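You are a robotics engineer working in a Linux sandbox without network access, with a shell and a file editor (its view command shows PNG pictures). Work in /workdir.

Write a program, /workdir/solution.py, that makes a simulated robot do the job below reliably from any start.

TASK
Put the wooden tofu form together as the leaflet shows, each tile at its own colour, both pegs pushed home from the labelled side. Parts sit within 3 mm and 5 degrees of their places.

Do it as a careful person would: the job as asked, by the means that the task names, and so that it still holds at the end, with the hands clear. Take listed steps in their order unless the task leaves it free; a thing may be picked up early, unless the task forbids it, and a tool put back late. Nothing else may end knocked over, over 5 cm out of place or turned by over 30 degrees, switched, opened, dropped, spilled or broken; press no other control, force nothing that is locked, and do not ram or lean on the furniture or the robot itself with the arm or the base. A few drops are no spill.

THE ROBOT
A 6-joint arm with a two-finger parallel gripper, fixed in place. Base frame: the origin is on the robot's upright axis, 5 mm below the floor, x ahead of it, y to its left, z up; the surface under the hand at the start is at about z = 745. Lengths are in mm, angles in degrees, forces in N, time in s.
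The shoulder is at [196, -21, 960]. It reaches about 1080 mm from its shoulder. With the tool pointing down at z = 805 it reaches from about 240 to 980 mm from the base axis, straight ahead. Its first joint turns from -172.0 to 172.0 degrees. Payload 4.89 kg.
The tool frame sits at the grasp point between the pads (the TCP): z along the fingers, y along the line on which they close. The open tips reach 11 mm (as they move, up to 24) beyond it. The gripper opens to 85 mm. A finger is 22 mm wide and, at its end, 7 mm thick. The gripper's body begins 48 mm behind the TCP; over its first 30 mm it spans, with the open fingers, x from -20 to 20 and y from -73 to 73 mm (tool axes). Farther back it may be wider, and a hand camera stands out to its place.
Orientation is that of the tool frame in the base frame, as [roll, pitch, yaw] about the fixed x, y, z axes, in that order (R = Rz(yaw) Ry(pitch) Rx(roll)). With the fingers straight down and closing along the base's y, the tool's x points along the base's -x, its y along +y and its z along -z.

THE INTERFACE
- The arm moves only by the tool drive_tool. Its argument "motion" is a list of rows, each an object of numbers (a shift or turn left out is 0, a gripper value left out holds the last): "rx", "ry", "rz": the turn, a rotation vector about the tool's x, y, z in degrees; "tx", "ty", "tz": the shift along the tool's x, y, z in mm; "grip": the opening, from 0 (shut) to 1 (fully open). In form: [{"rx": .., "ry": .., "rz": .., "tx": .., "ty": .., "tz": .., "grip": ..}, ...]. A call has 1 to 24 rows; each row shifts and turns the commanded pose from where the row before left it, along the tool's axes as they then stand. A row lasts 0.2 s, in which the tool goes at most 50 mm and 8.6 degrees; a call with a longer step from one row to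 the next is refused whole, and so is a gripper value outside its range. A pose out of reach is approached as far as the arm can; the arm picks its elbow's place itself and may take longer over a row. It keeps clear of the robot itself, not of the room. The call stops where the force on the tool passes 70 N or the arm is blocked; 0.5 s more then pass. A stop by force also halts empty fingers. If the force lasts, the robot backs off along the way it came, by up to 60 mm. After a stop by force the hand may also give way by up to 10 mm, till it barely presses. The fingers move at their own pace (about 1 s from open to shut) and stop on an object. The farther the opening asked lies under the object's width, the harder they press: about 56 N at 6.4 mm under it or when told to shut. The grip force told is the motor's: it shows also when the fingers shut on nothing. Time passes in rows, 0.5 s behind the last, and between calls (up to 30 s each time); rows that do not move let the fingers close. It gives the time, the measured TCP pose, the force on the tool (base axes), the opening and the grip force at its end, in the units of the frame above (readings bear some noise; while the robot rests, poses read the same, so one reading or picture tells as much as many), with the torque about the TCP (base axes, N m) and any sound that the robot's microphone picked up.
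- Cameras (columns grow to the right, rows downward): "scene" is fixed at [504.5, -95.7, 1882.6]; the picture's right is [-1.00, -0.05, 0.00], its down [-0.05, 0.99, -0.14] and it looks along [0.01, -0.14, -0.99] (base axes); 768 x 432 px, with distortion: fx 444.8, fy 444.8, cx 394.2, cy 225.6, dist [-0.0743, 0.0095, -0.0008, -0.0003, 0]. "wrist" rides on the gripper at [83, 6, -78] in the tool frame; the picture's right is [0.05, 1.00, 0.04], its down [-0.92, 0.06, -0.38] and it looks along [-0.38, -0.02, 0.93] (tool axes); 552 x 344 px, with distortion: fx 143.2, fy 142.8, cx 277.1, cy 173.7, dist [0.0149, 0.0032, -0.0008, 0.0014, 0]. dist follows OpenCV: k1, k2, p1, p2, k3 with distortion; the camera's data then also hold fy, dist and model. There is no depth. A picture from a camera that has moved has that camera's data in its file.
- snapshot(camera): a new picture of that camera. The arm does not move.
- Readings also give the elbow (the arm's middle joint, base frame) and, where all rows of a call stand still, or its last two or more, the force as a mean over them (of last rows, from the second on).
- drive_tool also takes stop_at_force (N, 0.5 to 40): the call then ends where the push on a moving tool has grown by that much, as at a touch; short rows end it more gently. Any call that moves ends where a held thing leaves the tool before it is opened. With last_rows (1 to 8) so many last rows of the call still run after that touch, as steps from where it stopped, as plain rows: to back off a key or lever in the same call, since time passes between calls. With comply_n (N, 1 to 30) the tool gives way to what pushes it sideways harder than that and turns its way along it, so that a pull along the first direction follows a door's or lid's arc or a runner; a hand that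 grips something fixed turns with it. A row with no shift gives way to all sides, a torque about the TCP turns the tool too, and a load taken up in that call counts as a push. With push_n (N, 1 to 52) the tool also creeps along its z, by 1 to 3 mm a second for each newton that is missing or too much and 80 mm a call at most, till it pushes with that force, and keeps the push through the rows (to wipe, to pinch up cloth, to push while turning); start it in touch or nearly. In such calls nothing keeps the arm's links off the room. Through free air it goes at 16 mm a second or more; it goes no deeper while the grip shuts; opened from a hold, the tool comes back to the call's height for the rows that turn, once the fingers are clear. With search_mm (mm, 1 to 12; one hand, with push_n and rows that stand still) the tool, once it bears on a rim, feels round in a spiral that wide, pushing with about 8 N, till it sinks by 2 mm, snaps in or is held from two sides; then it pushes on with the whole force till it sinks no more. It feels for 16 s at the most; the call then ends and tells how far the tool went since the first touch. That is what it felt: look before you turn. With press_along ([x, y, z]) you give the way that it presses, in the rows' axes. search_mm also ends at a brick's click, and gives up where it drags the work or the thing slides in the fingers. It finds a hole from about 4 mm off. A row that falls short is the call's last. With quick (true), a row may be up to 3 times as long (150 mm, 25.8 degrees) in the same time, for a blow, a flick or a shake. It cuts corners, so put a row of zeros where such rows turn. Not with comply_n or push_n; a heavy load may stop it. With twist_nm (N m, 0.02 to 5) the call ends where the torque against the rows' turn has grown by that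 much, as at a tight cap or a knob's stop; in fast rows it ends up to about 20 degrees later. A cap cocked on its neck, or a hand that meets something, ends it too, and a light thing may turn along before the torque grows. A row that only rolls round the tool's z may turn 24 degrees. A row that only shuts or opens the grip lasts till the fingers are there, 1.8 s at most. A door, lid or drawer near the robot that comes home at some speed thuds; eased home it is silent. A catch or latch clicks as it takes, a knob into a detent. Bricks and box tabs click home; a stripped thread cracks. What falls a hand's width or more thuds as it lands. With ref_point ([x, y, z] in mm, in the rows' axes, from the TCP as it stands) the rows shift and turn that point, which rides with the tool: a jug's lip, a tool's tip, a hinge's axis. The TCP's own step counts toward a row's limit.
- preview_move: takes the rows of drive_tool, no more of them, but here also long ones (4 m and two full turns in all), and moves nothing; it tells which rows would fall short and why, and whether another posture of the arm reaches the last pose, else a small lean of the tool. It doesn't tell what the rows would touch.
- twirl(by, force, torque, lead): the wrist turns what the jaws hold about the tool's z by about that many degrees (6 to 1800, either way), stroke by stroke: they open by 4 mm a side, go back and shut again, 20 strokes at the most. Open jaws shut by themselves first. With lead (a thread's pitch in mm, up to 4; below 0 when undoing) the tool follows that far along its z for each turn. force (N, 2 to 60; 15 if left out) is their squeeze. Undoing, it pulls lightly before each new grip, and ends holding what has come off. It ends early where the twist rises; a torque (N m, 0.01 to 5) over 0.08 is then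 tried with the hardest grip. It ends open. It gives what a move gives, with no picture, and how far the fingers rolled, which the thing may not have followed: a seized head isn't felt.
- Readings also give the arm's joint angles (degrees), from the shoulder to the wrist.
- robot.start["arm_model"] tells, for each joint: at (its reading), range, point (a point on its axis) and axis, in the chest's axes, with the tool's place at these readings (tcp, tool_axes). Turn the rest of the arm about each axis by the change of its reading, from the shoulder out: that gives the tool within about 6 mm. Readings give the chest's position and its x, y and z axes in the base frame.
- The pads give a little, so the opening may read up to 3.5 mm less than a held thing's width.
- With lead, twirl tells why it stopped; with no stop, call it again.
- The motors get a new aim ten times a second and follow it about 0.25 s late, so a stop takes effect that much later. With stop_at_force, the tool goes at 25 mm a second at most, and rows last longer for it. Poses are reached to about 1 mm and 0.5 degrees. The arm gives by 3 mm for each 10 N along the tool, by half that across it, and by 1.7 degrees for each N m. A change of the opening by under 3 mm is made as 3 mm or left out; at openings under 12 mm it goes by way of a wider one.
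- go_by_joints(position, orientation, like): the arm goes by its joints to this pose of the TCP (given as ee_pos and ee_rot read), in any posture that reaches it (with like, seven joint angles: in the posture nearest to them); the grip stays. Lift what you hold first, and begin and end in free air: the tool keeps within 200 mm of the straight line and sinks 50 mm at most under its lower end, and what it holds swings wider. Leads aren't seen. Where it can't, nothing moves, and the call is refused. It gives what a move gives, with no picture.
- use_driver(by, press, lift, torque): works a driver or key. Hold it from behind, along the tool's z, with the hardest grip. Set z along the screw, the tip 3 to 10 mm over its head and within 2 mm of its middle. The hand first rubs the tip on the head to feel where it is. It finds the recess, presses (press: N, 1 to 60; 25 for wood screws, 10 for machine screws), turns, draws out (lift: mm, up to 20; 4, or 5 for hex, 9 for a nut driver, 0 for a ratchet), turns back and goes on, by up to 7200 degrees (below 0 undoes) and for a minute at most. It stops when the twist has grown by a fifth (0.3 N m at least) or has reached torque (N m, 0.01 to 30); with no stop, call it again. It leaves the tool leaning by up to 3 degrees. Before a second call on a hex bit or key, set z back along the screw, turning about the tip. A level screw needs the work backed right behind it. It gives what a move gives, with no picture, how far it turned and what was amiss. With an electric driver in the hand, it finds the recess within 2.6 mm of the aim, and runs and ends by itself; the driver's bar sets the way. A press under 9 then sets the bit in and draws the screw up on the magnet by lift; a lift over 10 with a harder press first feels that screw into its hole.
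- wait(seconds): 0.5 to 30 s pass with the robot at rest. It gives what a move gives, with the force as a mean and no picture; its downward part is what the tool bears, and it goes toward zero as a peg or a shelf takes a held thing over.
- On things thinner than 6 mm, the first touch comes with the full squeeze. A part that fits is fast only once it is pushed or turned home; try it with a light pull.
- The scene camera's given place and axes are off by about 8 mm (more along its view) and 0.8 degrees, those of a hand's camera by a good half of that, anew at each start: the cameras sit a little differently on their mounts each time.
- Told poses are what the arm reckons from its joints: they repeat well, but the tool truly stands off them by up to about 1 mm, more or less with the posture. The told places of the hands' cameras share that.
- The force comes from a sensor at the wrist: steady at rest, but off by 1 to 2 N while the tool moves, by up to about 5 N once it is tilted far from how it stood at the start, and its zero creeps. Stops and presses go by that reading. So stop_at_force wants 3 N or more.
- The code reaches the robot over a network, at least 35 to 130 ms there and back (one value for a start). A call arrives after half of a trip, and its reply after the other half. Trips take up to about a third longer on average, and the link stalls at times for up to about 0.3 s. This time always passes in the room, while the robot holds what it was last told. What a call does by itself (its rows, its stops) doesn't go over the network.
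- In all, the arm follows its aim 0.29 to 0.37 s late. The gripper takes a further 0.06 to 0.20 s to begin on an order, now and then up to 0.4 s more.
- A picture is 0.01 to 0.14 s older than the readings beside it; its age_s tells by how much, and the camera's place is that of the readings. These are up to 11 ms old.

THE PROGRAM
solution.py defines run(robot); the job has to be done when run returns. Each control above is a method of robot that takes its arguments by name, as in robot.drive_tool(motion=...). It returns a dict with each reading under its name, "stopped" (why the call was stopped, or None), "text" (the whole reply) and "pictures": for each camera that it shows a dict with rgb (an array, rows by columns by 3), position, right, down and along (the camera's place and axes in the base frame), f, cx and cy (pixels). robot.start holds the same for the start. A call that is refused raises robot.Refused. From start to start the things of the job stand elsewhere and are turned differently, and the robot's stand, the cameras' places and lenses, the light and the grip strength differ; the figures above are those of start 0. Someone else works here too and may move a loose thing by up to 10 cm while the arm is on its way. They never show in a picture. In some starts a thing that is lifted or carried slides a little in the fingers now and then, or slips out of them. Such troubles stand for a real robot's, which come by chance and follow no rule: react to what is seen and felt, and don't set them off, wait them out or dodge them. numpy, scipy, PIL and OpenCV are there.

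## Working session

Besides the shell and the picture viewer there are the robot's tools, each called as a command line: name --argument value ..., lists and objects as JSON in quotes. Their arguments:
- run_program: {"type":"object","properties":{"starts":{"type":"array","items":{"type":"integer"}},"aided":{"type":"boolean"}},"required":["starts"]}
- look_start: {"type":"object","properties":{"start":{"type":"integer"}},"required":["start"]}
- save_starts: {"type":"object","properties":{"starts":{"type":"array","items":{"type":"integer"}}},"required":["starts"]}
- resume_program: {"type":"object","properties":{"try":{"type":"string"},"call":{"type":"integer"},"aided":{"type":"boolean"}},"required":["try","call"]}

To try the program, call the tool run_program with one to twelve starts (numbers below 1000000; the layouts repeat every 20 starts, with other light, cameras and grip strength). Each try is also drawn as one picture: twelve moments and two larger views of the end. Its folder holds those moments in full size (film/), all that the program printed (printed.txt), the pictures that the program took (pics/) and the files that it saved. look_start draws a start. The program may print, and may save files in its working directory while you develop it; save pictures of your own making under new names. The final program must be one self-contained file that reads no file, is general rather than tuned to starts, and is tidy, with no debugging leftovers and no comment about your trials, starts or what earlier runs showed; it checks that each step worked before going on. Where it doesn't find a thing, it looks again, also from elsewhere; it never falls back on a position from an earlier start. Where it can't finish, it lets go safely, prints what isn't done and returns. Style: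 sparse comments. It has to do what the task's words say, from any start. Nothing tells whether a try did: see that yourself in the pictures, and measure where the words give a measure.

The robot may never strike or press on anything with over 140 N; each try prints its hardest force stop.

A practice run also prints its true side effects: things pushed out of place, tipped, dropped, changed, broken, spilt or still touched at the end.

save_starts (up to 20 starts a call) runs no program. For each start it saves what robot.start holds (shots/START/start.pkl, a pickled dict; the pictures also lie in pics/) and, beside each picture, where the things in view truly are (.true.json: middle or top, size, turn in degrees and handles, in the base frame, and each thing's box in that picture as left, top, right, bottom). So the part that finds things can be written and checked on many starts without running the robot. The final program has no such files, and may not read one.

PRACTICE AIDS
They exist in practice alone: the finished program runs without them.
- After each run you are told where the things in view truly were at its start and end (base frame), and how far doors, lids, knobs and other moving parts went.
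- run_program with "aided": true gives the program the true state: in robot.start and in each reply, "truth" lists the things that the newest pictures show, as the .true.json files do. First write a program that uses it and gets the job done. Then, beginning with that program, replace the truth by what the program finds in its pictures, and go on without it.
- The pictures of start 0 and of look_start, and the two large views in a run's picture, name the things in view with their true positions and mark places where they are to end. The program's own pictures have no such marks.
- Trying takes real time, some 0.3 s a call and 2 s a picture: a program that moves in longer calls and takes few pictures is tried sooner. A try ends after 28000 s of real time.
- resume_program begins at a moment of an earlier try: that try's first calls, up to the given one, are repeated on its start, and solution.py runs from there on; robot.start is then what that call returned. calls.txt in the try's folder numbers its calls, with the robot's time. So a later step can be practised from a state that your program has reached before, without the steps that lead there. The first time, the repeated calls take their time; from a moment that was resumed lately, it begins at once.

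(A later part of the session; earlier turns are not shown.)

```bash
cd /workdir && ls runs | tail -40 && wc -l src/*.py
```

```text
002_start1
003_start16
004_start16
005_start16
007_start0
007_start1
007_start11
007_start35
008_start4
009_start4
010_start4
011_start0
011_start16
011_start4
012_start1
012_start11
012_start2
012_start3
012_start35
012_start5
012_start6
012_start7
012_start8
012_start9
  104 src/a_geom.py
  174 src/b_shapes.py
  398 src/c_vision.py
  139 src/d_arm.py
  519 src/e_job.py
 1334 total
```

```bash
cd /workdir && cat src/e_job.py
```

```text
# ---------------------------------------------------------------- the bench

KIT = ([("bar", None, 1), ("side", None, 2), ("cross", None, 4), ("block", None, 3), ("peg", None, 2)]
       + [("tile", colour, 1) for colour in TILE_COLOURS])
TABLE_ABOUT = 745.0
TRAVEL = 160.0


class Setback(Exception):
    """A step went wrong and has to be taken up again."""


class BaseMoved(Setback):
    pass


def note(*words):
    pass


class Bench:
    """Knows where things are, and takes the hand about among them."""

    def __init__(self, robot):
        self.arm = Arm(robot)
        self.table = TABLE_ABOUT
        self.base = self.held = None
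        self.loose, self.slots, self.shapes = [], [], {}

    @property
    def scale(self):
        return self.base.shape.scale

    def form(self):
        return [self.base] + [s.part.at(self.base.T @ s.part.T) for s in self.slots if s.filled] if self.base else []

    def bodies(self):
        return self.form() + self.loose

    def carried(self, tool):
        return [self.held.at(tool @ self.held.T)] if self.held else []

    def clearance(self, points, bodies):
        return min([points[:, 2].min() - self.table] + [b.distance(points) for b in bodies])

    def raised(self, T):
        """The pose above T at which the hand and its load pass over everything."""
        lowest = min([apply(T, hand_points(20))[:, 2].min()] + [b.foot for b in self.carried(T)])
        return self.arm.within_reach(shift(Z * max(0, self.table + TRAVEL - lowest)) @ T)

    def drive(self, path, **options):
        stopped = self.arm.follow(path, **options)
        if stopped and "as much as was asked" not in stopped:
            note("stopped:", stopped)
        self.check_hold()
        return stopped

    def move(self, T, step=45, **options):
        return self.drive(self.arm.line(self.arm.aim, T, step), **options)

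    def check_hold(self):
        if self.held:
            width = grip_width(self.held)
            if self.arm.reply["stopped"] and self.arm.gap > width - 5 and "as much as was asked" not in self.arm.reply["stopped"]:
                self.arm.rest()
            if self.arm.gap < width - 5:
                self.held = None
                raise Setback("the part slipped out of the fingers")

    def go(self, T, gap=None):
        """Up, across at travel height, and down while feeling for anything in the way."""
        arm = self.arm
        here, there = self.raised(arm.aim), self.raised(T)
        if self.drive(arm.line(arm.aim, here, 25) + arm.arc(here, there, 35 if self.held else 45)):
            raise Setback("the arm was stopped on its way")
        if gap is not None and abs(gap - arm.gap) > 1:
            arm.grip(gap)
        if there[2, 3] > T[2, 3] + 0.1 and self.move(T, 20, stop_at_force=6):
            raise Setback("the hand met something on its way down")

    def look(self, point, distance, way, dip):
        """A picture of a point from travel height or above; way is measured from the arm's heading."""
        self.go(self.raised(self.arm.facing(point, distance, heading(point - self.arm.shoulder) + way, dip)),
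                None if self.held else OPEN)
        return self.arm.picture()

    def look_round(self, point, count=2, distance=230):
        side = 90 if wrap(heading(-self.arm.aim[:3, 0]) - heading(point - self.arm.shoulder)) > 0 else -90
        outward = unit((point - self.arm.shoulder) * [1, 1, 0])
        across = np.cross(Z, outward) * np.sign(side)
        spots = [(-85, 0, 70), (60, 30, 85), (0, -90, 75), (-30, 100, 88)]
        return [self.look(point + a * outward + b * across, distance, side, dip) for a, b, dip in spots[:count]]

    def sweep(self, middle):
        foot = np.r_[self.arm.shoulder[:2], self.table]
        spots = [(480, a) for a in (-50, -25, 0, 25, 50)] + [(760, a) for a in (40, 24, 8, -8, -24, -40)]
        return [self.look(foot + turn(Z * (middle + a))[:3, 0] * r, 340, -90, 86) for r, a in spots]

    def find_base(self):
        """Finds the base, and on it measures the kit's scale and the hand camera's true place."""
        arm = self.arm
        scene = View(arm.robot.start["pictures"]["scene"], Lens())
        scene.lens.learn([scene])
        hint = detect_base([scene], arm.shoulder, 1000, self.table, (1.0,))
        ways = [heading(hint.centre - arm.shoulder)] if hint and hint.score > 1.3 else []
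        ways += [0, -70, 70] * 3
        for _ in range(8):
            way = ways.pop(0)
            views = self.sweep(way)
            arm.lens.learn(views)
            base = detect_base(views, arm.shoulder, 1000, self.table, (0.94, 1.0, 1.06))
            note("base", way, hint and hint.score, base and base.score)
            if not base or base.score < 1.3:
                continue
            ways.insert(0, heading(base.centre - arm.shoulder))
            close = [self.look(apply(base.T, [x, 0, 40]), distance, turned, dip) for x, distance, turned, dip in
                     ((-50, 230, -150, 70), (50, 260, -85, 55), (-60, 230, -10, 85), (0, 270, 0, 50),
                      (-40, 260, 70, 55), (50, 230, 140, 70))]
            if abs(wrap(ways[0] - way)) > 15:
                views = self.sweep(ways[0])
            base = fit(base, close, FLAT * [1, 1, 3, 1, 1, 1], coarse=(14, 10, 6, 4, 3), calibrate=True)
            far = [v for v in best_views(base.centre, views, 6) if match(base, [v]) > 0.3]
            base = fit(base, close + far, FLAT, fine=(3, 2, 2, 1.5), calibrate=True)
            note("calibrated", base.score, len(far), base.shape.scale * 290, base.foot, unscrew(arm.lens.fix), ways[0])
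            if base.score > 0.7 and len(far) > 2 and match(base, close[-1:]) > 0.6:
                self.base, self.table = base, base.foot
                self.shapes = {kind: Shape(kind, self.scale) for kind in DRAWINGS}
                return views + close
            arm.lens.fix = np.eye(4)
        raise Setback("the base was not found")

    def take_stock(self, views, centre, half, fallen=None):
        """Adds the parts that the views show and that aren't accounted for."""
        plan = Plan(views, centre, half)
        for least in (0.78, 0.62):
            for kind, colour, count in KIT:
                model = Body(self.shapes[kind], np.eye(4), colour)
                count -= sum(alike(b, model) for b in self.bodies())
                floors = self.table + TRAY * self.scale * np.arange(3 if kind == "tile" else 2)
                if count > 0:
                    self.loose += detect(plan, model, floors, count, self.bodies(), kind == fallen, least)
        note("stock", [(b.kind, round(b.score, 2)) for b in self.loose])

    def refit_base(self, views):
        """Follows the base's small shifts. False if it isn't about where it was."""
        others = self.form()[1:] + self.loose + self.carried(views[-1].tool)
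        spread = [10, 10, 0.3, 0.02, 0.02, 5]
        fits = [fit(self.base, views, spread, others, coarse) for coarse in ((), (6, 4), (18, 12, 8, 5, 3))]
        base = max(fits, key=lambda b: agreement(b, views, others) - 0.01 * norm(b.centre - self.base.centre) ** 0.5)
        note("  base", base.score, agreement(base, views, others), unscrew(inv(self.base.T) @ base.T)[[0, 1, 2, 5]])
        found = base.score > 0.55 and agreement(base, views, others) > 0.52
        if found:
            self.base = base
        return found

    def find_base_again(self):
        """Looks for a base that has been moved, with whatever is on it."""
        old = self.base
        for distance in (300, 360, 260):
            views = self.look_round(old.centre, 4, distance)
            plan = Plan(views, old.centre, 330, cell=4.0)
            for colour in ("warm", "dark"):
                for guess in plan.guesses(Body(old.shape, np.eye(4), colour), self.table, 3):
                    flipped = guess.T[:3, 0] @ old.T[:3, 0] < 0
                    self.base = old.at(guess.T @ turn(Z * 180 * flipped))
                    self.refit_base(views)
                    if self.refit_base(views):
                        return
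        self.base = old
        raise Setback("the base was not found again")

    def find_part(self, slot):
        """A loose part for the slot, seen afresh, and the views of it."""
        for attempt in range(4):
            choice = [b for b in self.loose if alike(b, slot.part)]
            if not choice:
                self.take_stock(self.sweep(heading(self.base.centre - self.arm.shoulder) + 7 * attempt),
                                self.base.centre, 750, slot.part.kind)
                continue
            part = max(choice, key=lambda b: self.ease(b, slot))
            views = self.look_round(part.centre)
            for old in [part] + neighbours(part, self.loose, 20):
                self.loose.remove(old)
                new = refine(old, views, self.bodies())
                if new.score > 0.68:
                    self.loose.append(new)
                elif old is not part and len(best_views(old.centre, views, 2)) < 2:
                    self.loose.append(old)
                if old is part:
                    seen = new
                    note("  seen", new.score, new.tilt, new.foot - self.table, unscrew(inv(old.T) @ new.T))
            if seen in self.loose:
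                return seen, views
            self.take_stock(views, part.centre, 260, part.kind)
        raise Setback("no such part was found")


def alike(a, b):
    return a.kind == b.kind and a.colour == b.colour


def grip_width(held):
    return {"side": 10, "cross": 10, "tile": 48.5, "block": 18, "bar": 36, "peg": 16}[held.kind] * held.shape.scale


# ---------------------------------------------------------------- assembly


class Slot:
    """A part's place in the base's frame.

    On its way down the part may catch on rims, at these heights over its place. A part with two ends,
    span apart, goes in with one of them lower by lean, so that they find their way one at a time.
    """

    def __init__(self, name, shape, place, rims=(), span=0, lean=0, yaw=0, colour=None):
        self.name, self.span, self.lean = name, span * shape.scale, lean
        self.seat = shift(np.multiply(place, shape.scale)) @ turn(Z * yaw)
        self.part = Body(shape, self.seat, colour)
        self.rims = np.multiply(rims, shape.scale)
        self.aim = self.seat
        self.filled = False


def make_slots(shapes, colours):
    scale = shapes["base"].scale
    slots = [Slot("mould side", shapes["side"], (0, y, 20), [6], 210, 7) for y in (30, -30)]
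    for i in (0, 2, 1):
        slot = Slot(colours[i] + " tile", shapes["tile"], (CELLS[i], 0, 20), [50, 6] if i == 1 else [44], colour=colours[i])
        if i != 1:
            # The hand is too wide to go down beside a post: the tile is laid on the rib and then slid off it.
            slot.aim = shift([np.sign(CELLS[i]) * (117 * scale - 71), 0, 26 * scale])
        slots.append(slot)
    slots += [Slot("cross board", shapes["cross"], (RIBS[i], 0, 26), [44, 22], 60, 5, yaw=90) for i in (1, 2, 0, 3)]
    slots += [Slot("press block", shapes["block"], (x, 0, 32), [38]) for x in CELLS]
    slots += [Slot("press bar", shapes["bar"], (0, 0, 90), [40], 256, 8)]
    return slots + [Slot("locking peg", shapes["peg"], (x, 2, 106.6)) for x in POSTS]


def grasps(part):
    """Tool poses in the frame of an upright part, each with a cost."""
    scale, top = part.shape.scale, part.shape.size[2]
    both, stub = (0, 180), 35 + 14 / scale
    options = {
        "side": itertools.product((0, -12, 12, -60, 60), (20, 13), both, (0, -12, 12, -24, 24)),
        "cross": itertools.product((0, stub), (22, 13), both, (0, -15, 15)),
        "tile": itertools.product((0, -8, 8), (5.5,), range(0, 360, 90), (0,)),
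        "block": itertools.product((0,), (20,), range(0, 360, 90), (0, -15, 15)),
        "bar": itertools.product((-45, -30, -60, 0), (12, 8), both, (0, -12, 12)),
        "peg": itertools.product((23,), (12,), (-90,), (0, -15, 15, -30)),
    }[part.kind]
    if part.kind == "peg":
        options = [*options, *itertools.product((-23,), (12,), (90,), (0, -15, 15, 30))]
    found = []
    for x, depth, yaw, pitch in options:
        G = (turn(Z * yaw) @ shift([x * scale, 0, top - depth * scale]) @ turn(Y * pitch) @ DOWN
             @ shift(-Z * tip_reach(grip_width(part))))
        first = found[0][2] if found else (x, depth)
        found.append((abs(x - first[0]) / 30 + (first[1] - depth) / 12 + abs(pitch) / 20, G, first))
    return [f[:2] for f in found]


def spiral(n):
    return turn(Z * 137.5 * n)[:3, 0] * 0.32 * np.sqrt(n)


class Assembler(Bench):

    def plan_grasp(self, part, slot):
        """The best (cost, grasp, opening, part's pose in the slot) that suits both picking and placing."""
        arm, width = self.arm, grip_width(part)
        near = neighbours(part, self.bodies(), 150)
        placing = hand_points(width + 5)
        openings = [(width + extra, hand_points(width + extra)) for extra in (16, 7)]
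        best = (np.inf,)
        for cost, G in sorted(grasps(part), key=lambda g: g[0]):
            pick = part.T @ G
            if cost >= best[0] or not (arm.reaches(pick) and arm.reaches(shift(Z * 65) @ pick)):
                continue
            cost += max(0, 40 - arm.posture(pick)[1]) / 20
            picking, gap = min((crowding(self.clearance(apply(pick, points), near)) + (width + 16 - gap) / 15, gap)
                               for gap, points in openings)
            for yaw in range(0, 360, PERIOD[part.kind]):
                goal = slot.aim @ turn(Z * yaw)
                place = self.base.T @ goal @ G
                total = cost + picking + abs(arm.posture(place)[2]) / 400
                if total < best[0] and arm.reaches(place) and arm.reaches(shift(Z * (self.table + TRAVEL - goal[2, 3] - self.base.foot)) @ place):
                    form = [b.at(shift(-Z * 4) @ b.T) for b in self.form()]
                    total += crowding(self.clearance(apply(place, placing), form))
                    if total < best[0]:
                        best = total, G, gap, goal
        return best

    def ease(self, part, slot):
        return -min(self.plan_grasp(part, slot)[0], 100) + 5 * part.score

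    def pick(self, part, views, G, gap):
        arm = self.arm
        self.go(shift(Z * 35) @ part.T @ G, gap)
        view = arm.picture()
        self.loose.remove(part)
        spread = LOOSE if part.tilt > 1 else FLAT
        part = fit(part, views + [view], spread, self.bodies())
        score = match(part, [view], self.bodies())
        note("  pre-grasp", score, part)
        self.loose.append(part)
        if score < 0.5:
            raise Setback("the part is no longer where it was")
        target = part.T @ G
        self.move(shift(part.T[:3, :3] @ part.up * 28) @ target, 20, stop_at_force=4)
        self.move(target, 3, stop_at_force=4)
        note("  at grasp", unscrew(inv(target) @ arm.tool))
        if norm(arm.tool[:3, 3] - target[:3, 3]) > 2.5:
            raise Setback("the fingers met something beside the part")
        arm.grip(0)
        note("  gap", arm.gap, grip_width(part), arm.reply["finger_force"], arm.force)
        if not -4.5 < arm.gap - grip_width(part) < 1.5:
            arm.grip(gap)
            raise Setback("the fingers didn't close on the part")
        self.loose.remove(part)
        self.held = part.at(between_pads(inv(arm.tool) @ part.T))
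        self.move(shift(Z * 15) @ arm.aim, 5)
        self.move(shift(Z * 50) @ arm.aim, 15)

    def refit_held(self, view):
        """Measures how the part sits in the fingers, where it may have slid."""
        hand = [view.from_hand()]
        others = [b.at(inv(view.tool) @ b.T) for b in self.form()]
        pads = Z * (tip_reach(self.arm.gap) - 8)
        options = dict(others=others, resting=False, pivot=pads)
        fine = (5, 4, 3, 2, 2)
        fits = {fit(self.held, hand, [0.5, 0.5, 0.02, 0.02, 0.02, 0.4], **options): 0.15,
                fit(self.held, hand, [0.5, 0.5, 5, 0.02, 0.3, 0.4], coarse=(6,), fine=fine, **options): 0.09}
        fits.update({fit(self.held, hand, [8, 0.5, 8, 0.02, 12, 0.4], coarse=coarse, fine=fine, **options): 0
                     for coarse in ((8, 5), (24, 16, 10, 6))})
        was = self.held
        self.held = max(fits, key=lambda b: agreement(b, hand, others, False) + fits[b])
        note("  held", list(fits).index(self.held), *[w for b in fits for w in ("|", agreement(b, hand, others, False), unscrew(about(-pads, b.T @ inv(was.T)))[[0, 1, 2, 4, 5]])])

    def sight(self):
        """Measures the held part and the base in one picture."""
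        view = self.arm.picture()
        self.refit_held(view)
        if not self.refit_base([view]):
            raise BaseMoved("the base is no longer where it was")

    def holding_at(self, T):
        """The tool pose that has the held part at a pose in the base's frame."""
        return self.base.T @ T @ inv(self.held.T)

    def short_of(self, goal, point):
        """How far a point of the held part is from its place, in the base's axes."""
        return apply(inv(self.base.T) @ self.arm.tool @ self.held.T, point) - apply(goal, point)

    def lower(self, slot, goal):
        """Lowers the held part into its place, feeling round for the opening wherever it catches."""
        arm, rim = self.arm, slot.rims[-1]
        first = X * slot.span / 2 * np.sign(self.held.T[0, 0])

        def tool(height, offset=0):
            drop = np.clip(height - rim + 3, -slot.lean, slot.lean)
            lean = about(-first, turn(swing(first, 2 * first - Z * drop)))
            return self.holding_at(shift(Z * height + offset) @ goal @ lean)

        height = lowest = hover = slot.rims[0] + slot.lean + 5
        self.go(self.raised(tool(hover)))
        self.sight()
        self.go(tool(hover + 3))
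        misses = 0
        for attempt in range(40):
            if attempt % 3 == 0:
                self.sight()
            offset = spiral(misses)
            self.move(tool(height, offset), 4, stop_at_force=8)
            arm.align(tool(height, offset), apply(self.held.T, first if height > rim + slot.lean else -first))
            note("  aligned", self.short_of(goal, first), self.short_of(goal, -first), offset[:2])
            self.drive([tool(h, offset) for h in np.arange(height, rim - 6, -1.3)], stop_at_force=3.5)
            height = self.short_of(goal, -first)[2]
            note("  feel", attempt, self.short_of(goal, first), self.short_of(goal, -first), arm.force, arm.torque)
            if height < rim - 2.7:
                self.move(self.holding_at(shift(Z * min(4, height)) @ goal), 3, stop_at_force=8)
                self.move(self.holding_at(shift(Z * -2.5) @ goal), 1.3, stop_at_force=5)
                height = self.short_of(goal, 0 * first)[2]
                note("  seated", self.short_of(goal, first), self.short_of(goal, -first), arm.force, arm.torque)
                if height < 2.8:
                    return
            misses = 0 if height < lowest - 3 and attempt else misses + 1
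            lowest = min(lowest, height)
            back = hover if attempt % 9 == 8 else max(height, rim) + 2.5
            self.drive([tool(h, offset) for h in np.linspace(height, back, int((back - height) / 3) + 2)[1:]])
            height = back
        raise Setback("the part doesn't go in")

    def push_peg(self, goal):
        """Takes the height of the peg's tip by touching the post's top, and pushes it through the hole."""
        arm, scale = self.arm, self.scale
        tip, entry, top = Y * 26 * scale, 38 * scale, 130 * scale - goal[2, 3]

        def tool(short, height):
            return self.holding_at(shift([0, -short, height]) @ goal)

        for _ in range(3):
            self.go(self.raised(tool(entry + 15, top)))
            self.sight()
            self.go(tool(entry - 12, top + 8))
            if not self.move(tool(entry - 12, top - 7), 0.8, stop_at_force=3):
                continue
            note("  touch", self.short_of(goal, tip)[2] - top, arm.force)
            self.held.T = shift(arm.tool[2, :3] * (top - self.short_of(goal, tip)[2])) @ self.held.T
            self.drive([tool(entry - 12, top + 4), tool(entry + 4, top + 4)])
            for lift in (0, 0.5, -0.5, 1, -1):
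                self.move(tool(entry + 4, lift), 4, stop_at_force=6)
                self.sight()
                arm.align(tool(entry + 3, lift), apply(self.held.T, tip), self.base.T[:3, 1])
                note("  aligned", self.short_of(goal, tip))
                for short in (entry - 12, 10, -1.5):
                    self.move(tool(short, lift), 1.5, stop_at_force=4 if short > 10 else 7)
                    note("  pushed", self.short_of(goal, tip), arm.force, bool(arm.reply["stopped"]))
                    self.sight()
                    note("  seen", self.short_of(goal, tip))
                    if -self.short_of(goal, tip)[1] > entry - 8:
                        break
                else:
                    return
            self.move(tool(entry + 5, 1), 4)
        raise Setback("the peg doesn't go in")

    def let_go(self):
        gap = grip_width(self.held) + 6
        self.held = None
        self.arm.grip(gap)
        self.move(shift(Z * 25) @ self.arm.aim, 6)

    def slide_tile(self, slot):
        """Pushes a tile off the rib into its cell with the shut fingers."""
        outward = np.sign(slot.seat[0, 3])
        self.move(self.raised(self.arm.aim), 25)
        yaw = 90 * np.sign(wrap(heading(-self.arm.aim[:3, 0]) - heading(self.base.T[:3, 0])))

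        def behind(x, lead):
            place = [x - outward * (24.25 * self.scale + 7.5 + lead), 0, 33.5 * self.scale + tip_reach(0)]
            return self.base.T @ shift(place) @ turn(Z * yaw) @ DOWN

        self.go(behind(slot.aim[0, 3], 5), 0)
        self.move(behind(slot.seat[0, 3], -2), 1.5, stop_at_force=4)
        note("  slid", unscrew(inv(behind(slot.seat[0, 3], 0)) @ self.arm.tool)[:3])
        self.move(shift(self.base.T[:3, 0] * -3 * outward) @ self.arm.aim)

    def inspect(self, slot):
        views = self.look_round(apply(self.base.T, slot.seat[:3, 3] * [0.6, 0, 1]))
        slot.filled = True
        if not self.refit_base(views):
            self.find_base_again()
        slot.filled = False
        part = fit(slot.part.at(self.base.T @ slot.seat), views, [3, 3, 3, 3, 3, 3], self.bodies(), fine=(4, 3, 2, 2))
        note("  inspect", part.score, unscrew(inv(self.base.T @ slot.seat) @ part.T), part)
        slot.filled = True

    def install(self, slot):
        note(slot.name)
        part, views = self.find_part(slot)
        cost, *plan = self.plan_grasp(part, slot)
        if cost > 40:
            raise Setback("there is no room to take the part")
        G, gap, goal = plan
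        note("  plan", cost, gap, G[:3, 3], angle(G[:3, 2], -Z))
        self.pick(part, views, G, gap)
        for _ in range(3):
            try:
                if part.kind == "peg":
                    self.push_peg(goal)
                else:
                    self.lower(slot, goal)
                break
            except BaseMoved:
                self.find_base_again()
        else:
            raise Setback("the base can't be made out")
        self.let_go()
        if slot.aim is not slot.seat:
            self.slide_tile(slot)
        self.inspect(slot)

    def survey(self):
        views = self.find_base()
        shown = label_colours(self.base, views)
        order = max(itertools.permutations(range(3)), key=lambda p: shown[range(3), p].sum())
        self.slots = make_slots(self.shapes, [TILE_COLOURS[i] for i in order])
        self.take_stock(views, self.base.centre, 750)

    def assemble(self):
        self.survey()
        for slot in [s for s in self.slots if not s.filled]:
            for _ in range(3):
                try:
                    self.install(slot)
                    break
                except Setback as why:
                    print(f"{slot.name}: {why}")
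                    if self.held:
                        return
            else:
                return


def crowding(room):
    return max(0, 4 - room) ** 2 / 2


def between_pads(H):
    """A part's pose in the tool's frame once the pads have centred and squared it."""
    k = abs(H[1, :3]).argmax()
    H = about(Z * 15, turn(swing(H[:3, k], Y * np.sign(H[1, k])))) @ H
    return shift(-Y * H[1, 3]) @ H


def run(robot):
    job = Assembler(robot)
    job.assemble()
```

```bash
cd /workdir && cat src/a_geom.py src/b_shapes.py src/d_arm.py
```

```text
"""Assembles the wooden tofu form: sides, tiles, cross boards, press blocks, bar, pegs.

Lengths are in mm and angles in degrees. Poses are 4 x 4 matrices.
"""
import itertools

import cv2
import numpy as np
from numpy.linalg import inv, norm
from scipy.spatial.transform import Rotation

# ---------------------------------------------------------------- geometry

X, Y, Z = np.eye(3)
DOWN = np.diag([-1.0, 1.0, -1.0, 1.0])


def pose(axes, place):
    T = np.eye(4)
    T[:3, :3], T[:3, 3] = axes, place
    return T


def shift(v):
    return pose(np.eye(3), v)


def turn(v):
    return pose(cv2.Rodrigues(np.radians(np.asarray(v, float)))[0], 0)


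def screw(v):
    return shift(v[:3]) @ turn(v[3:6])


def unscrew(T):
    return np.r_[T[:3, 3], Rotation.from_matrix(T[:3, :3]).as_rotvec(degrees=True)]


def apply(T, points):
    return np.asarray(points) @ T[:3, :3].T + T[:3, 3]


def unit(v):
    return v / np.maximum(norm(v, axis=-1, keepdims=True), 1e-9)


def heading(v):
    return np.degrees(np.arctan2(v[1], v[0]))


def angle(a, b):
    return np.degrees(np.arctan2(norm(np.cross(a, b)), a @ b))


def wrap(a, period=360):
    return (a + period / 2) % period - period / 2


def swing(a, b):
    """The shortest rotation vector that takes direction a to direction b."""
    return unit(np.cross(a, b)) * angle(a, b)


def about(point, T):
    return shift(point) @ T @ shift(-np.asarray(point))


def box(length, width, z0, z1, x=0, y=0):
    return [[x - length / 2, y - width / 2, z0], [x + length / 2, y + width / 2, z1]]


def corners(boxes):
    return np.array([c for b in boxes for c in itertools.product(*np.transpose(b))])


def skin(boxes, step):
    """Points on the faces of boxes."""
    found = []
    for lo, hi in boxes:
        lines = [np.linspace(a, b, int((b - a) / step) + 2) for a, b in zip(lo, hi)]
        grid = np.stack(np.meshgrid(*lines), -1).reshape(-1, 3)
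        found.append(grid[((grid == lo) | (grid == hi)).any(1)])
    return np.concatenate(found)


def box_distance(points, boxes):
    """Signed distance from each point to the nearest box."""
    d = np.maximum(boxes[:, 0] - points[:, None], points[:, None] - boxes[:, 1])
    return (norm(np.maximum(d, 0), axis=2) + np.minimum(d.max(2), 0)).min(1)


def blocked(eye, points, boxes, reach=1.0):
    """Which rays from the eye to the points (or reach times as far) pass through a box."""
    d = points - eye
    d = 1 / np.where(abs(d) < 1e-9, 1e-9, d)
    near, far = 0.0, reach
    for k in range(3):
        a = np.outer(d[:, k], boxes[:, 0, k] + 0.05 - eye[k])
        b = np.outer(d[:, k], boxes[:, 1, k] - 0.05 - eye[k])
        near, far = np.maximum(near, np.minimum(a, b)), np.minimum(far, np.maximum(a, b))
    return (near < far).any(1)


# ---------------------------------------------------------------- shapes

OPEN = 85.0
TRAY = 8.0
RIBS = (-90, -30, 30, 90)
CELLS = (-60, 0, 60)
POSTS = (-128, 128)
TILE_COLOURS = ("green", "yellow", "red")

# Solids and cut-outs at the kit's nominal size; the scale of the kit at hand is measured.
DRAWINGS = {
    "base": ([box(290, 140, 0, 20)] + [box(290, 34.5, 0, 26, y=y) for y in (-52.75, 52.75)]
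             + [box(34.5, 140, 0, 26, x) for x in (-127.75, 127.75)]
             + [box(10, 49, 0, 26, x) for x in RIBS] + [box(22, 16, 0, 130, x) for x in POSTS],
             [box(10, 16, 106.2, 116.3, x) for x in POSTS]),
    "side": ([box(220, 10, 0, 50)], [box(11, 10, 28, 50, x) for x in RIBS]),
    "cross": ([box(100, 10, 0, 44)], [box(11, 10, 0, 22.5, x) for x in (-30, 30)]),
    "tile": ([box(48.5, 48.5, 0, 12)], []),
    "block": ([box(48.5, 48.5, 0, 22), box(18, 18, 0, 58)], []),
    "bar": ([box(300, 36, 0, 16)], [box(23, 17, 0, 16, x) for x in POSTS]),
    "peg": ([box(16, 18, 0, 18, y=-19), box(9, 50, 0, 9, y=-3), box(4.4, 6, 0, 9, y=25)], []),
}
PERIOD = {"base": 180, "side": 180, "cross": 180, "tile": 90, "block": 90, "bar": 180, "peg": 360}
WOOD = {"base": "dark", "side": "light", "cross": "light", "block": "dark", "bar": "light", "peg": "black"}


def voxels(solids, cuts):
    boxes = np.array(solids + cuts, float)
    lines = [np.unique(boxes[:, :, k]) for k in range(3)]
    middles = np.stack(np.meshgrid(*[(a[1:] + a[:-1]) / 2 for a in lines], indexing="ij"), -1)[..., None, :]
    inside = ((middles > boxes[:, 0]) & (middles < boxes[:, 1])).all(-1)
    return lines, inside[..., :len(solids)].any(-1) & ~inside[..., len(solids):].any(-1)


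def cover(lines, full):
    """A few boxes that together fill the voxels."""
    left, boxes = full.copy(), []
    while left.any():
        lo = np.argwhere(left)[0]
        hi = lo + 1
        for k, step in enumerate(np.eye(3, dtype=int)):
            while hi[k] < full.shape[k] and full[tuple(map(slice, lo, hi + step))].all():
                hi = hi + step
        left[tuple(map(slice, lo, hi))] = False
        boxes.append([[lines[k][end[k]] for k in range(3)] for end in (lo, hi)])
    return np.array(boxes)


def creases(lines, full):
    """The voxels' edges, as (start, end, normal of one face, normal of the other, convex)."""
    edges = []
    for k in range(3):
        i, j = [a for a in range(3) if a != k]
        cells = np.pad(np.moveaxis(full, k, 2), 1).astype(int)
        quad = np.stack([cells[:-1, :-1], cells[:-1, 1:], cells[1:, :-1], cells[1:, 1:]], -1)
        code = (quad @ [1, 2, 4, 8]) * (quad.sum(-1) % 2)
        for a, b in np.argwhere(code.any(2)):
            stops = np.flatnonzero(np.diff(code[a, b]))
            for first, last in zip(stops, stops[1:]):
                q = quad[a, b, last]
                if q.sum() % 2:
                    ends = np.zeros((2, 3))
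                    ends[:, i], ends[:, j], ends[:, k] = lines[i][a], lines[j][b], lines[k][[first, last]]
                    edges.append((*ends, np.eye(3)[i] * (q @ [1, 1, -1, -1]), np.eye(3)[j] * (q @ [1, -1, 1, -1]),
                                  q.sum() == 1))
    return edges


def label_edges():
    frame = np.array([[-20, -70, 26.1], [-20, -55.8, 26.1], [20, -55.8, 26.1], [20, -70, 26.1]])
    return [(a + X * x, b + X * x, Z, np.cross(unit(b - a), Z) - Z, False) for x in CELLS for a, b in zip(frame, frame[1:])]


def tapered(edges):
    """Gives the peg its pointed tip."""
    kept = [e for e in edges if e[0][1] != 22]
    return kept + [(np.array([4.5 * s, 22, z]), np.array([2.2 * s, 28, z]), unit(np.array([6 * s, 2.3, 0])), up, True)
                   for s in (-1, 1) for z, up in ((0, -Z), (9, Z))]


class Shape:
    """A part's boxes and sample points on its edges and faces."""

    def __init__(self, kind, scale):
        self.kind, self.scale = kind, scale
        grid = voxels(*DRAWINGS[kind])
        self.solids = np.array(DRAWINGS[kind][0], float) * scale
        self.boxes = cover(*grid) * scale
        self.corners = corners(self.solids)
        self.size = np.ptp(self.corners, axis=0)
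        self.centre = Z * (26 * scale if kind == "base" else self.size[2] / 2)
        self.skin = skin(self.boxes, 7)
        edges = creases(*grid) + (label_edges() if kind == "base" else [])
        bevel = {"side": 0, "bar": 0.05, "tile": 0.3, "block": 0.3}.get(kind, 0.2)
        rows = []
        for number, (a, b, one, other, convex) in enumerate(tapered(edges) if kind == "peg" else edges):
            step = np.clip(norm(b - a) / 20, 1.7, 5)
            for p in np.linspace(a, b, max(4, int(norm(b - a) / step) + 1))[1:-1]:
                rows.append(np.r_[p * scale, unit(b - a), one, other, convex, number])
        rows = np.array(rows)
        self.sharp, self.along, self.one, self.other = np.split(rows[:, :12], 4, 1)
        self.convex, self.edge = rows[:, 12] > 0, rows[:, 13]
        self.painted = (self.one * self.other).sum(1) < -0.5
        self.points = self.sharp - (self.one + self.other) * self.convex[:, None] * bevel


class Body:
    """A part at a pose."""

    def __init__(self, shape, T, colour=None):
        self.shape, self.T = shape, T
        self.kind = shape.kind
        self.colour = colour or WOOD[shape.kind]
        self.score = 0.0

    def at(self, T):
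        return Body(self.shape, T, self.colour)

    @property
    def centre(self):
        return apply(self.T, self.shape.centre)

    @property
    def foot(self):
        return apply(self.T, self.shape.corners)[:, 2].min()

    @property
    def top(self):
        return apply(self.T, self.shape.corners)[:, 2].max()

    @property
    def up(self):
        """The part's own axis that points most nearly upward."""
        row = self.T[2, :3]
        return np.sign(row) * (np.arange(3) == abs(row).argmax())

    @property
    def tilt(self):
        return angle(self.up, self.T[2, :3])

    def levelled(self):
        return self.at(about(self.centre, turn(swing(self.T[:3, :3] @ self.up, Z))) @ self.T)

    def distance(self, points):
        """The least distance to the points, negative inside; 40 if they are farther than that."""
        local = apply(inv(self.T), points)
        near = (abs(local - Z * self.shape.size[2] / 2) < self.shape.size / 2 + 40).all(1)
        return min(40.0, box_distance(local[near], self.shape.boxes).min()) if near.any() else 40.0


def tip_reach(gap):
    """How far the finger tips reach beyond the TCP."""
    return 24.3 - 57 + np.sqrt(57 ** 2 - (gap / 2 - 5) ** 2)


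def finger_boxes(gap):
    inner, tip = gap / 2, tip_reach(gap)
    knuckle = inner + 32
    one = [(11, inner, inner + 7.5, tip - 38, tip), (8, inner, inner + 12, tip - 38, tip - 9),
           (8, inner, inner + 16, tip - 38, tip - 18), (11, inner, inner + 23, tip - 38, tip - 30),
           (14, inner, knuckle, tip - 70, tip - 44), (14, 0, max(knuckle, knuckle / 2 + 35), -75, tip - 68),
           (14, 0, 69, -85, -64), (20, min(inner, 0.6 * inner + 3), inner + 14, -36, tip - 38),
           (20, min(inner, 6), inner + 14, -48, -36), (20, 0, inner + 14, -80, -48)]
    return np.array([np.sort([[-x, s * y0, z0], [x, s * y1, z1]], 0) for x, y0, y1, z0, z1 in one for s in (-1, 1)])


PALM = skin(np.array([box(76, 86, -160, -58), box(50, 60, -125, -68, x=80), box(90, 90, -300, -160)], float), 12)


def hand_points(gap):
    boxes = finger_boxes(gap)
    return np.r_[skin(boxes[:4], 4), skin(boxes[4:], 9), PALM]


# ---------------------------------------------------------------- arm


class Arm:
    """Moves the tool to poses in the base frame, and takes pictures."""

    def __init__(self, robot):
        self.robot = robot
        self.read(robot.start)
        self.aim = self.tool
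        self.lens = Lens()
        self.mounts = [inv(self.tool) @ told_pose(robot.start["pictures"]["wrist"])]
        self.mount = self.mounts[0]
        model = robot.start["arm_model"]
        joint, axis = np.array(model["point"]), np.array(model["axis"])
        flat = joint - np.outer((joint - joint[0]) @ axis[1], axis[1])
        along = np.array(model["tool_axes"])[2]
        self.shoulder = joint[0] + robot.start["chest position"]
        self.span = norm(flat[3] - flat[1]) + norm(flat[4] - flat[3])
        self.hand_length = (model["tcp"] - joint[5]) @ along
        wrist = model["tcp"] - along * self.hand_length
        self.side_offset = (wrist - joint[0]) @ axis[1]
        self.wrist_offset = norm(wrist - joint[5])

    def read(self, reply):
        self.reply = reply
        self.tool = pose(Rotation.from_euler("xyz", reply["ee_rot"], degrees=True).as_matrix(), reply["ee_pos"])
        self.gap = reply["finger_gap"]
        self.force = np.array(reply.get("mean force", reply["contact_force"]))
        self.torque = np.array(reply["ft_torque"])

    def posture(self, T):
        """The arm's heading, its spare reach and the last joint's roll at a tool pose."""
        wrist = apply(T, -Z * self.hand_length) - self.shoulder
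        way = heading(wrist) - np.degrees(np.arcsin(self.side_offset / max(norm(wrist[:2]), 150)))
        left = turn(Z * way)[:3, 1]
        out = unit(np.cross(T[:3, 2], left))
        spare = self.span - norm(wrist - left * self.side_offset - out * self.wrist_offset)
        return way, spare, heading([-T[:3, 0] @ out, -T[:3, 1] @ out])

    def reaches(self, T, spare=8):
        _, left_over, roll = self.posture(T)
        inner = min(norm((apply(T, -Z * d) - self.shoulder)[:2]) for d in (0, self.hand_length))
        return left_over > spare and abs(roll) < 168 and inner > 270

    def within_reach(self, T):
        inward = unit((self.shoulder - T[:3, 3]) * [1, 1, 0])
        for _ in range(40):
            if self.posture(T)[1] > 12:
                break
            T = shift(inward * 8) @ T
        return T

    def line(self, a, b, step=45):
        move = unscrew(inv(a) @ b)
        n = int(max(norm(move[:3]) / step, norm(move[3:]) / min(8, step))) + 1
        return [a @ screw(move * i / n) for i in range(1, n + 1)]

    def arc(self, a, b, step=45):
        """Poses from a to b that turn the hand the way round that its last joint allows."""
        ends = []
        for T in (a, b):
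            lean = swing(-Z, T[:3, 2])
            way = self.posture(T)[0]
            yaw = heading(-(turn(-lean) @ T)[:3, 0])
            ends.append(np.r_[T[:3, 3], lean, way + wrap(yaw - way)])
        d = ends[1] - ends[0]
        n = int(max(norm(d[:3]) / step, (norm(d[3:6]) + abs(d[6])) / 8)) + 1
        return [shift(v[:3]) @ turn(v[3:6]) @ turn(Z * v[6]) @ DOWN for v in np.linspace(*ends, n + 1)[1:]]

    def follow(self, path, gap=None, **options):
        """Drives through the poses. Returns why the arm stopped short, or None."""
        path = list(path) + [path[-1]]
        while path:
            path[:1] = self.line(self.aim, path[0], 48)
            leg, path = [self.aim] + path[:24], path[24:]
            rows = [dict(zip(("tx", "ty", "tz", "rx", "ry", "rz"), unscrew(inv(a) @ b).round(4).tolist()))
                    for a, b in zip(leg, leg[1:])]
            if gap is not None:
                rows[0]["grip"] = float(np.clip(gap / OPEN, 0, 1))
            self.read(self.robot.drive_tool(motion=rows, **options))
            stopped = self.reply["stopped"]
            self.aim = leg[-1]
            if stopped:
                fine = [T for a, b in zip(leg, leg[1:]) for T in [a] + self.line(a, b, 0.4)]
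                self.aim = min(fine, key=lambda T: norm((T - self.tool) * [100, 100, 100, 1]))
                self.aim = pose(self.aim[:3, :3], self.tool[:3, 3])
            if norm(unscrew(inv(self.aim) @ self.tool)) > 3 and (stopped or norm(self.force) < 6):
                self.aim = self.tool
            if stopped:
                return stopped
        if not options and norm(self.force) < 3:
            self.aim = self.aim @ screw(0.25 * unscrew(inv(self.aim) @ self.tool))
        return None

    def move(self, T, step=45, **options):
        return self.follow(self.line(self.aim, T, step), **options)

    def align(self, T, point, way=-Z):
        """Nudges the tool till, seen along way, a point on it is where the pose T has it.

        The arm goes in steps of about 1 mm and half a degree, so the last fraction is made up by leaning.
        """
        across = np.eye(3) - np.outer(way, way)
        for n in range(6):
            error = across @ (apply(self.tool, point) - apply(T, point))
            turned = unscrew(self.tool @ inv(T))[3:]
            lean = 0.5 * unit(np.cross(error, way))
            if abs(turned @ way) > 0.32:
                nudge = np.r_[0, 0, 0, -way * (turned @ way)]
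            elif norm(error) < 0.22 + 0.05 * n:
                break
            elif norm(error) < 0.55 and norm(across @ turned + lean) < 0.85:
                nudge = np.r_[0, 0, 0, lean]
            else:
                nudge = -np.r_[error, 0.4 * across @ turned]
            self.aim = about(T[:3, 3], screw(-nudge)) @ self.aim
            self.move(T, stop_at_force=8)

    def grip(self, gap):
        self.read(self.robot.drive_tool(motion=[{"grip": float(np.clip(gap / OPEN, 0, 1))}, {}, {}]))

    def rest(self, rows=3):
        self.read(self.robot.drive_tool(motion=[{}] * rows))

    def facing(self, point, distance, way, dip):
        """The tool pose from which the camera sees a point along a heading, dip degrees downward."""
        ray = (self.mount @ turn(X * 4))[:3, 2]
        T = turn(Z * way) @ turn(Y * (dip - 90 + np.degrees(np.arctan2(-ray[0], ray[2])))) @ DOWN
        return shift(point - apply(T, self.mount[:3, 3] + ray * distance)) @ T

    def picture(self):
        data = self.robot.snapshot(camera="wrist")["pictures"]["wrist"]
        self.mounts.append(inv(self.tool) @ told_pose(data))
        first = self.mounts[0]
        self.mount = first @ screw(np.median([unscrew(inv(first) @ m) for m in self.mounts[:30]], 0))
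        return View(data, self.lens, told_pose(data) @ inv(self.mount), self.gap)
```

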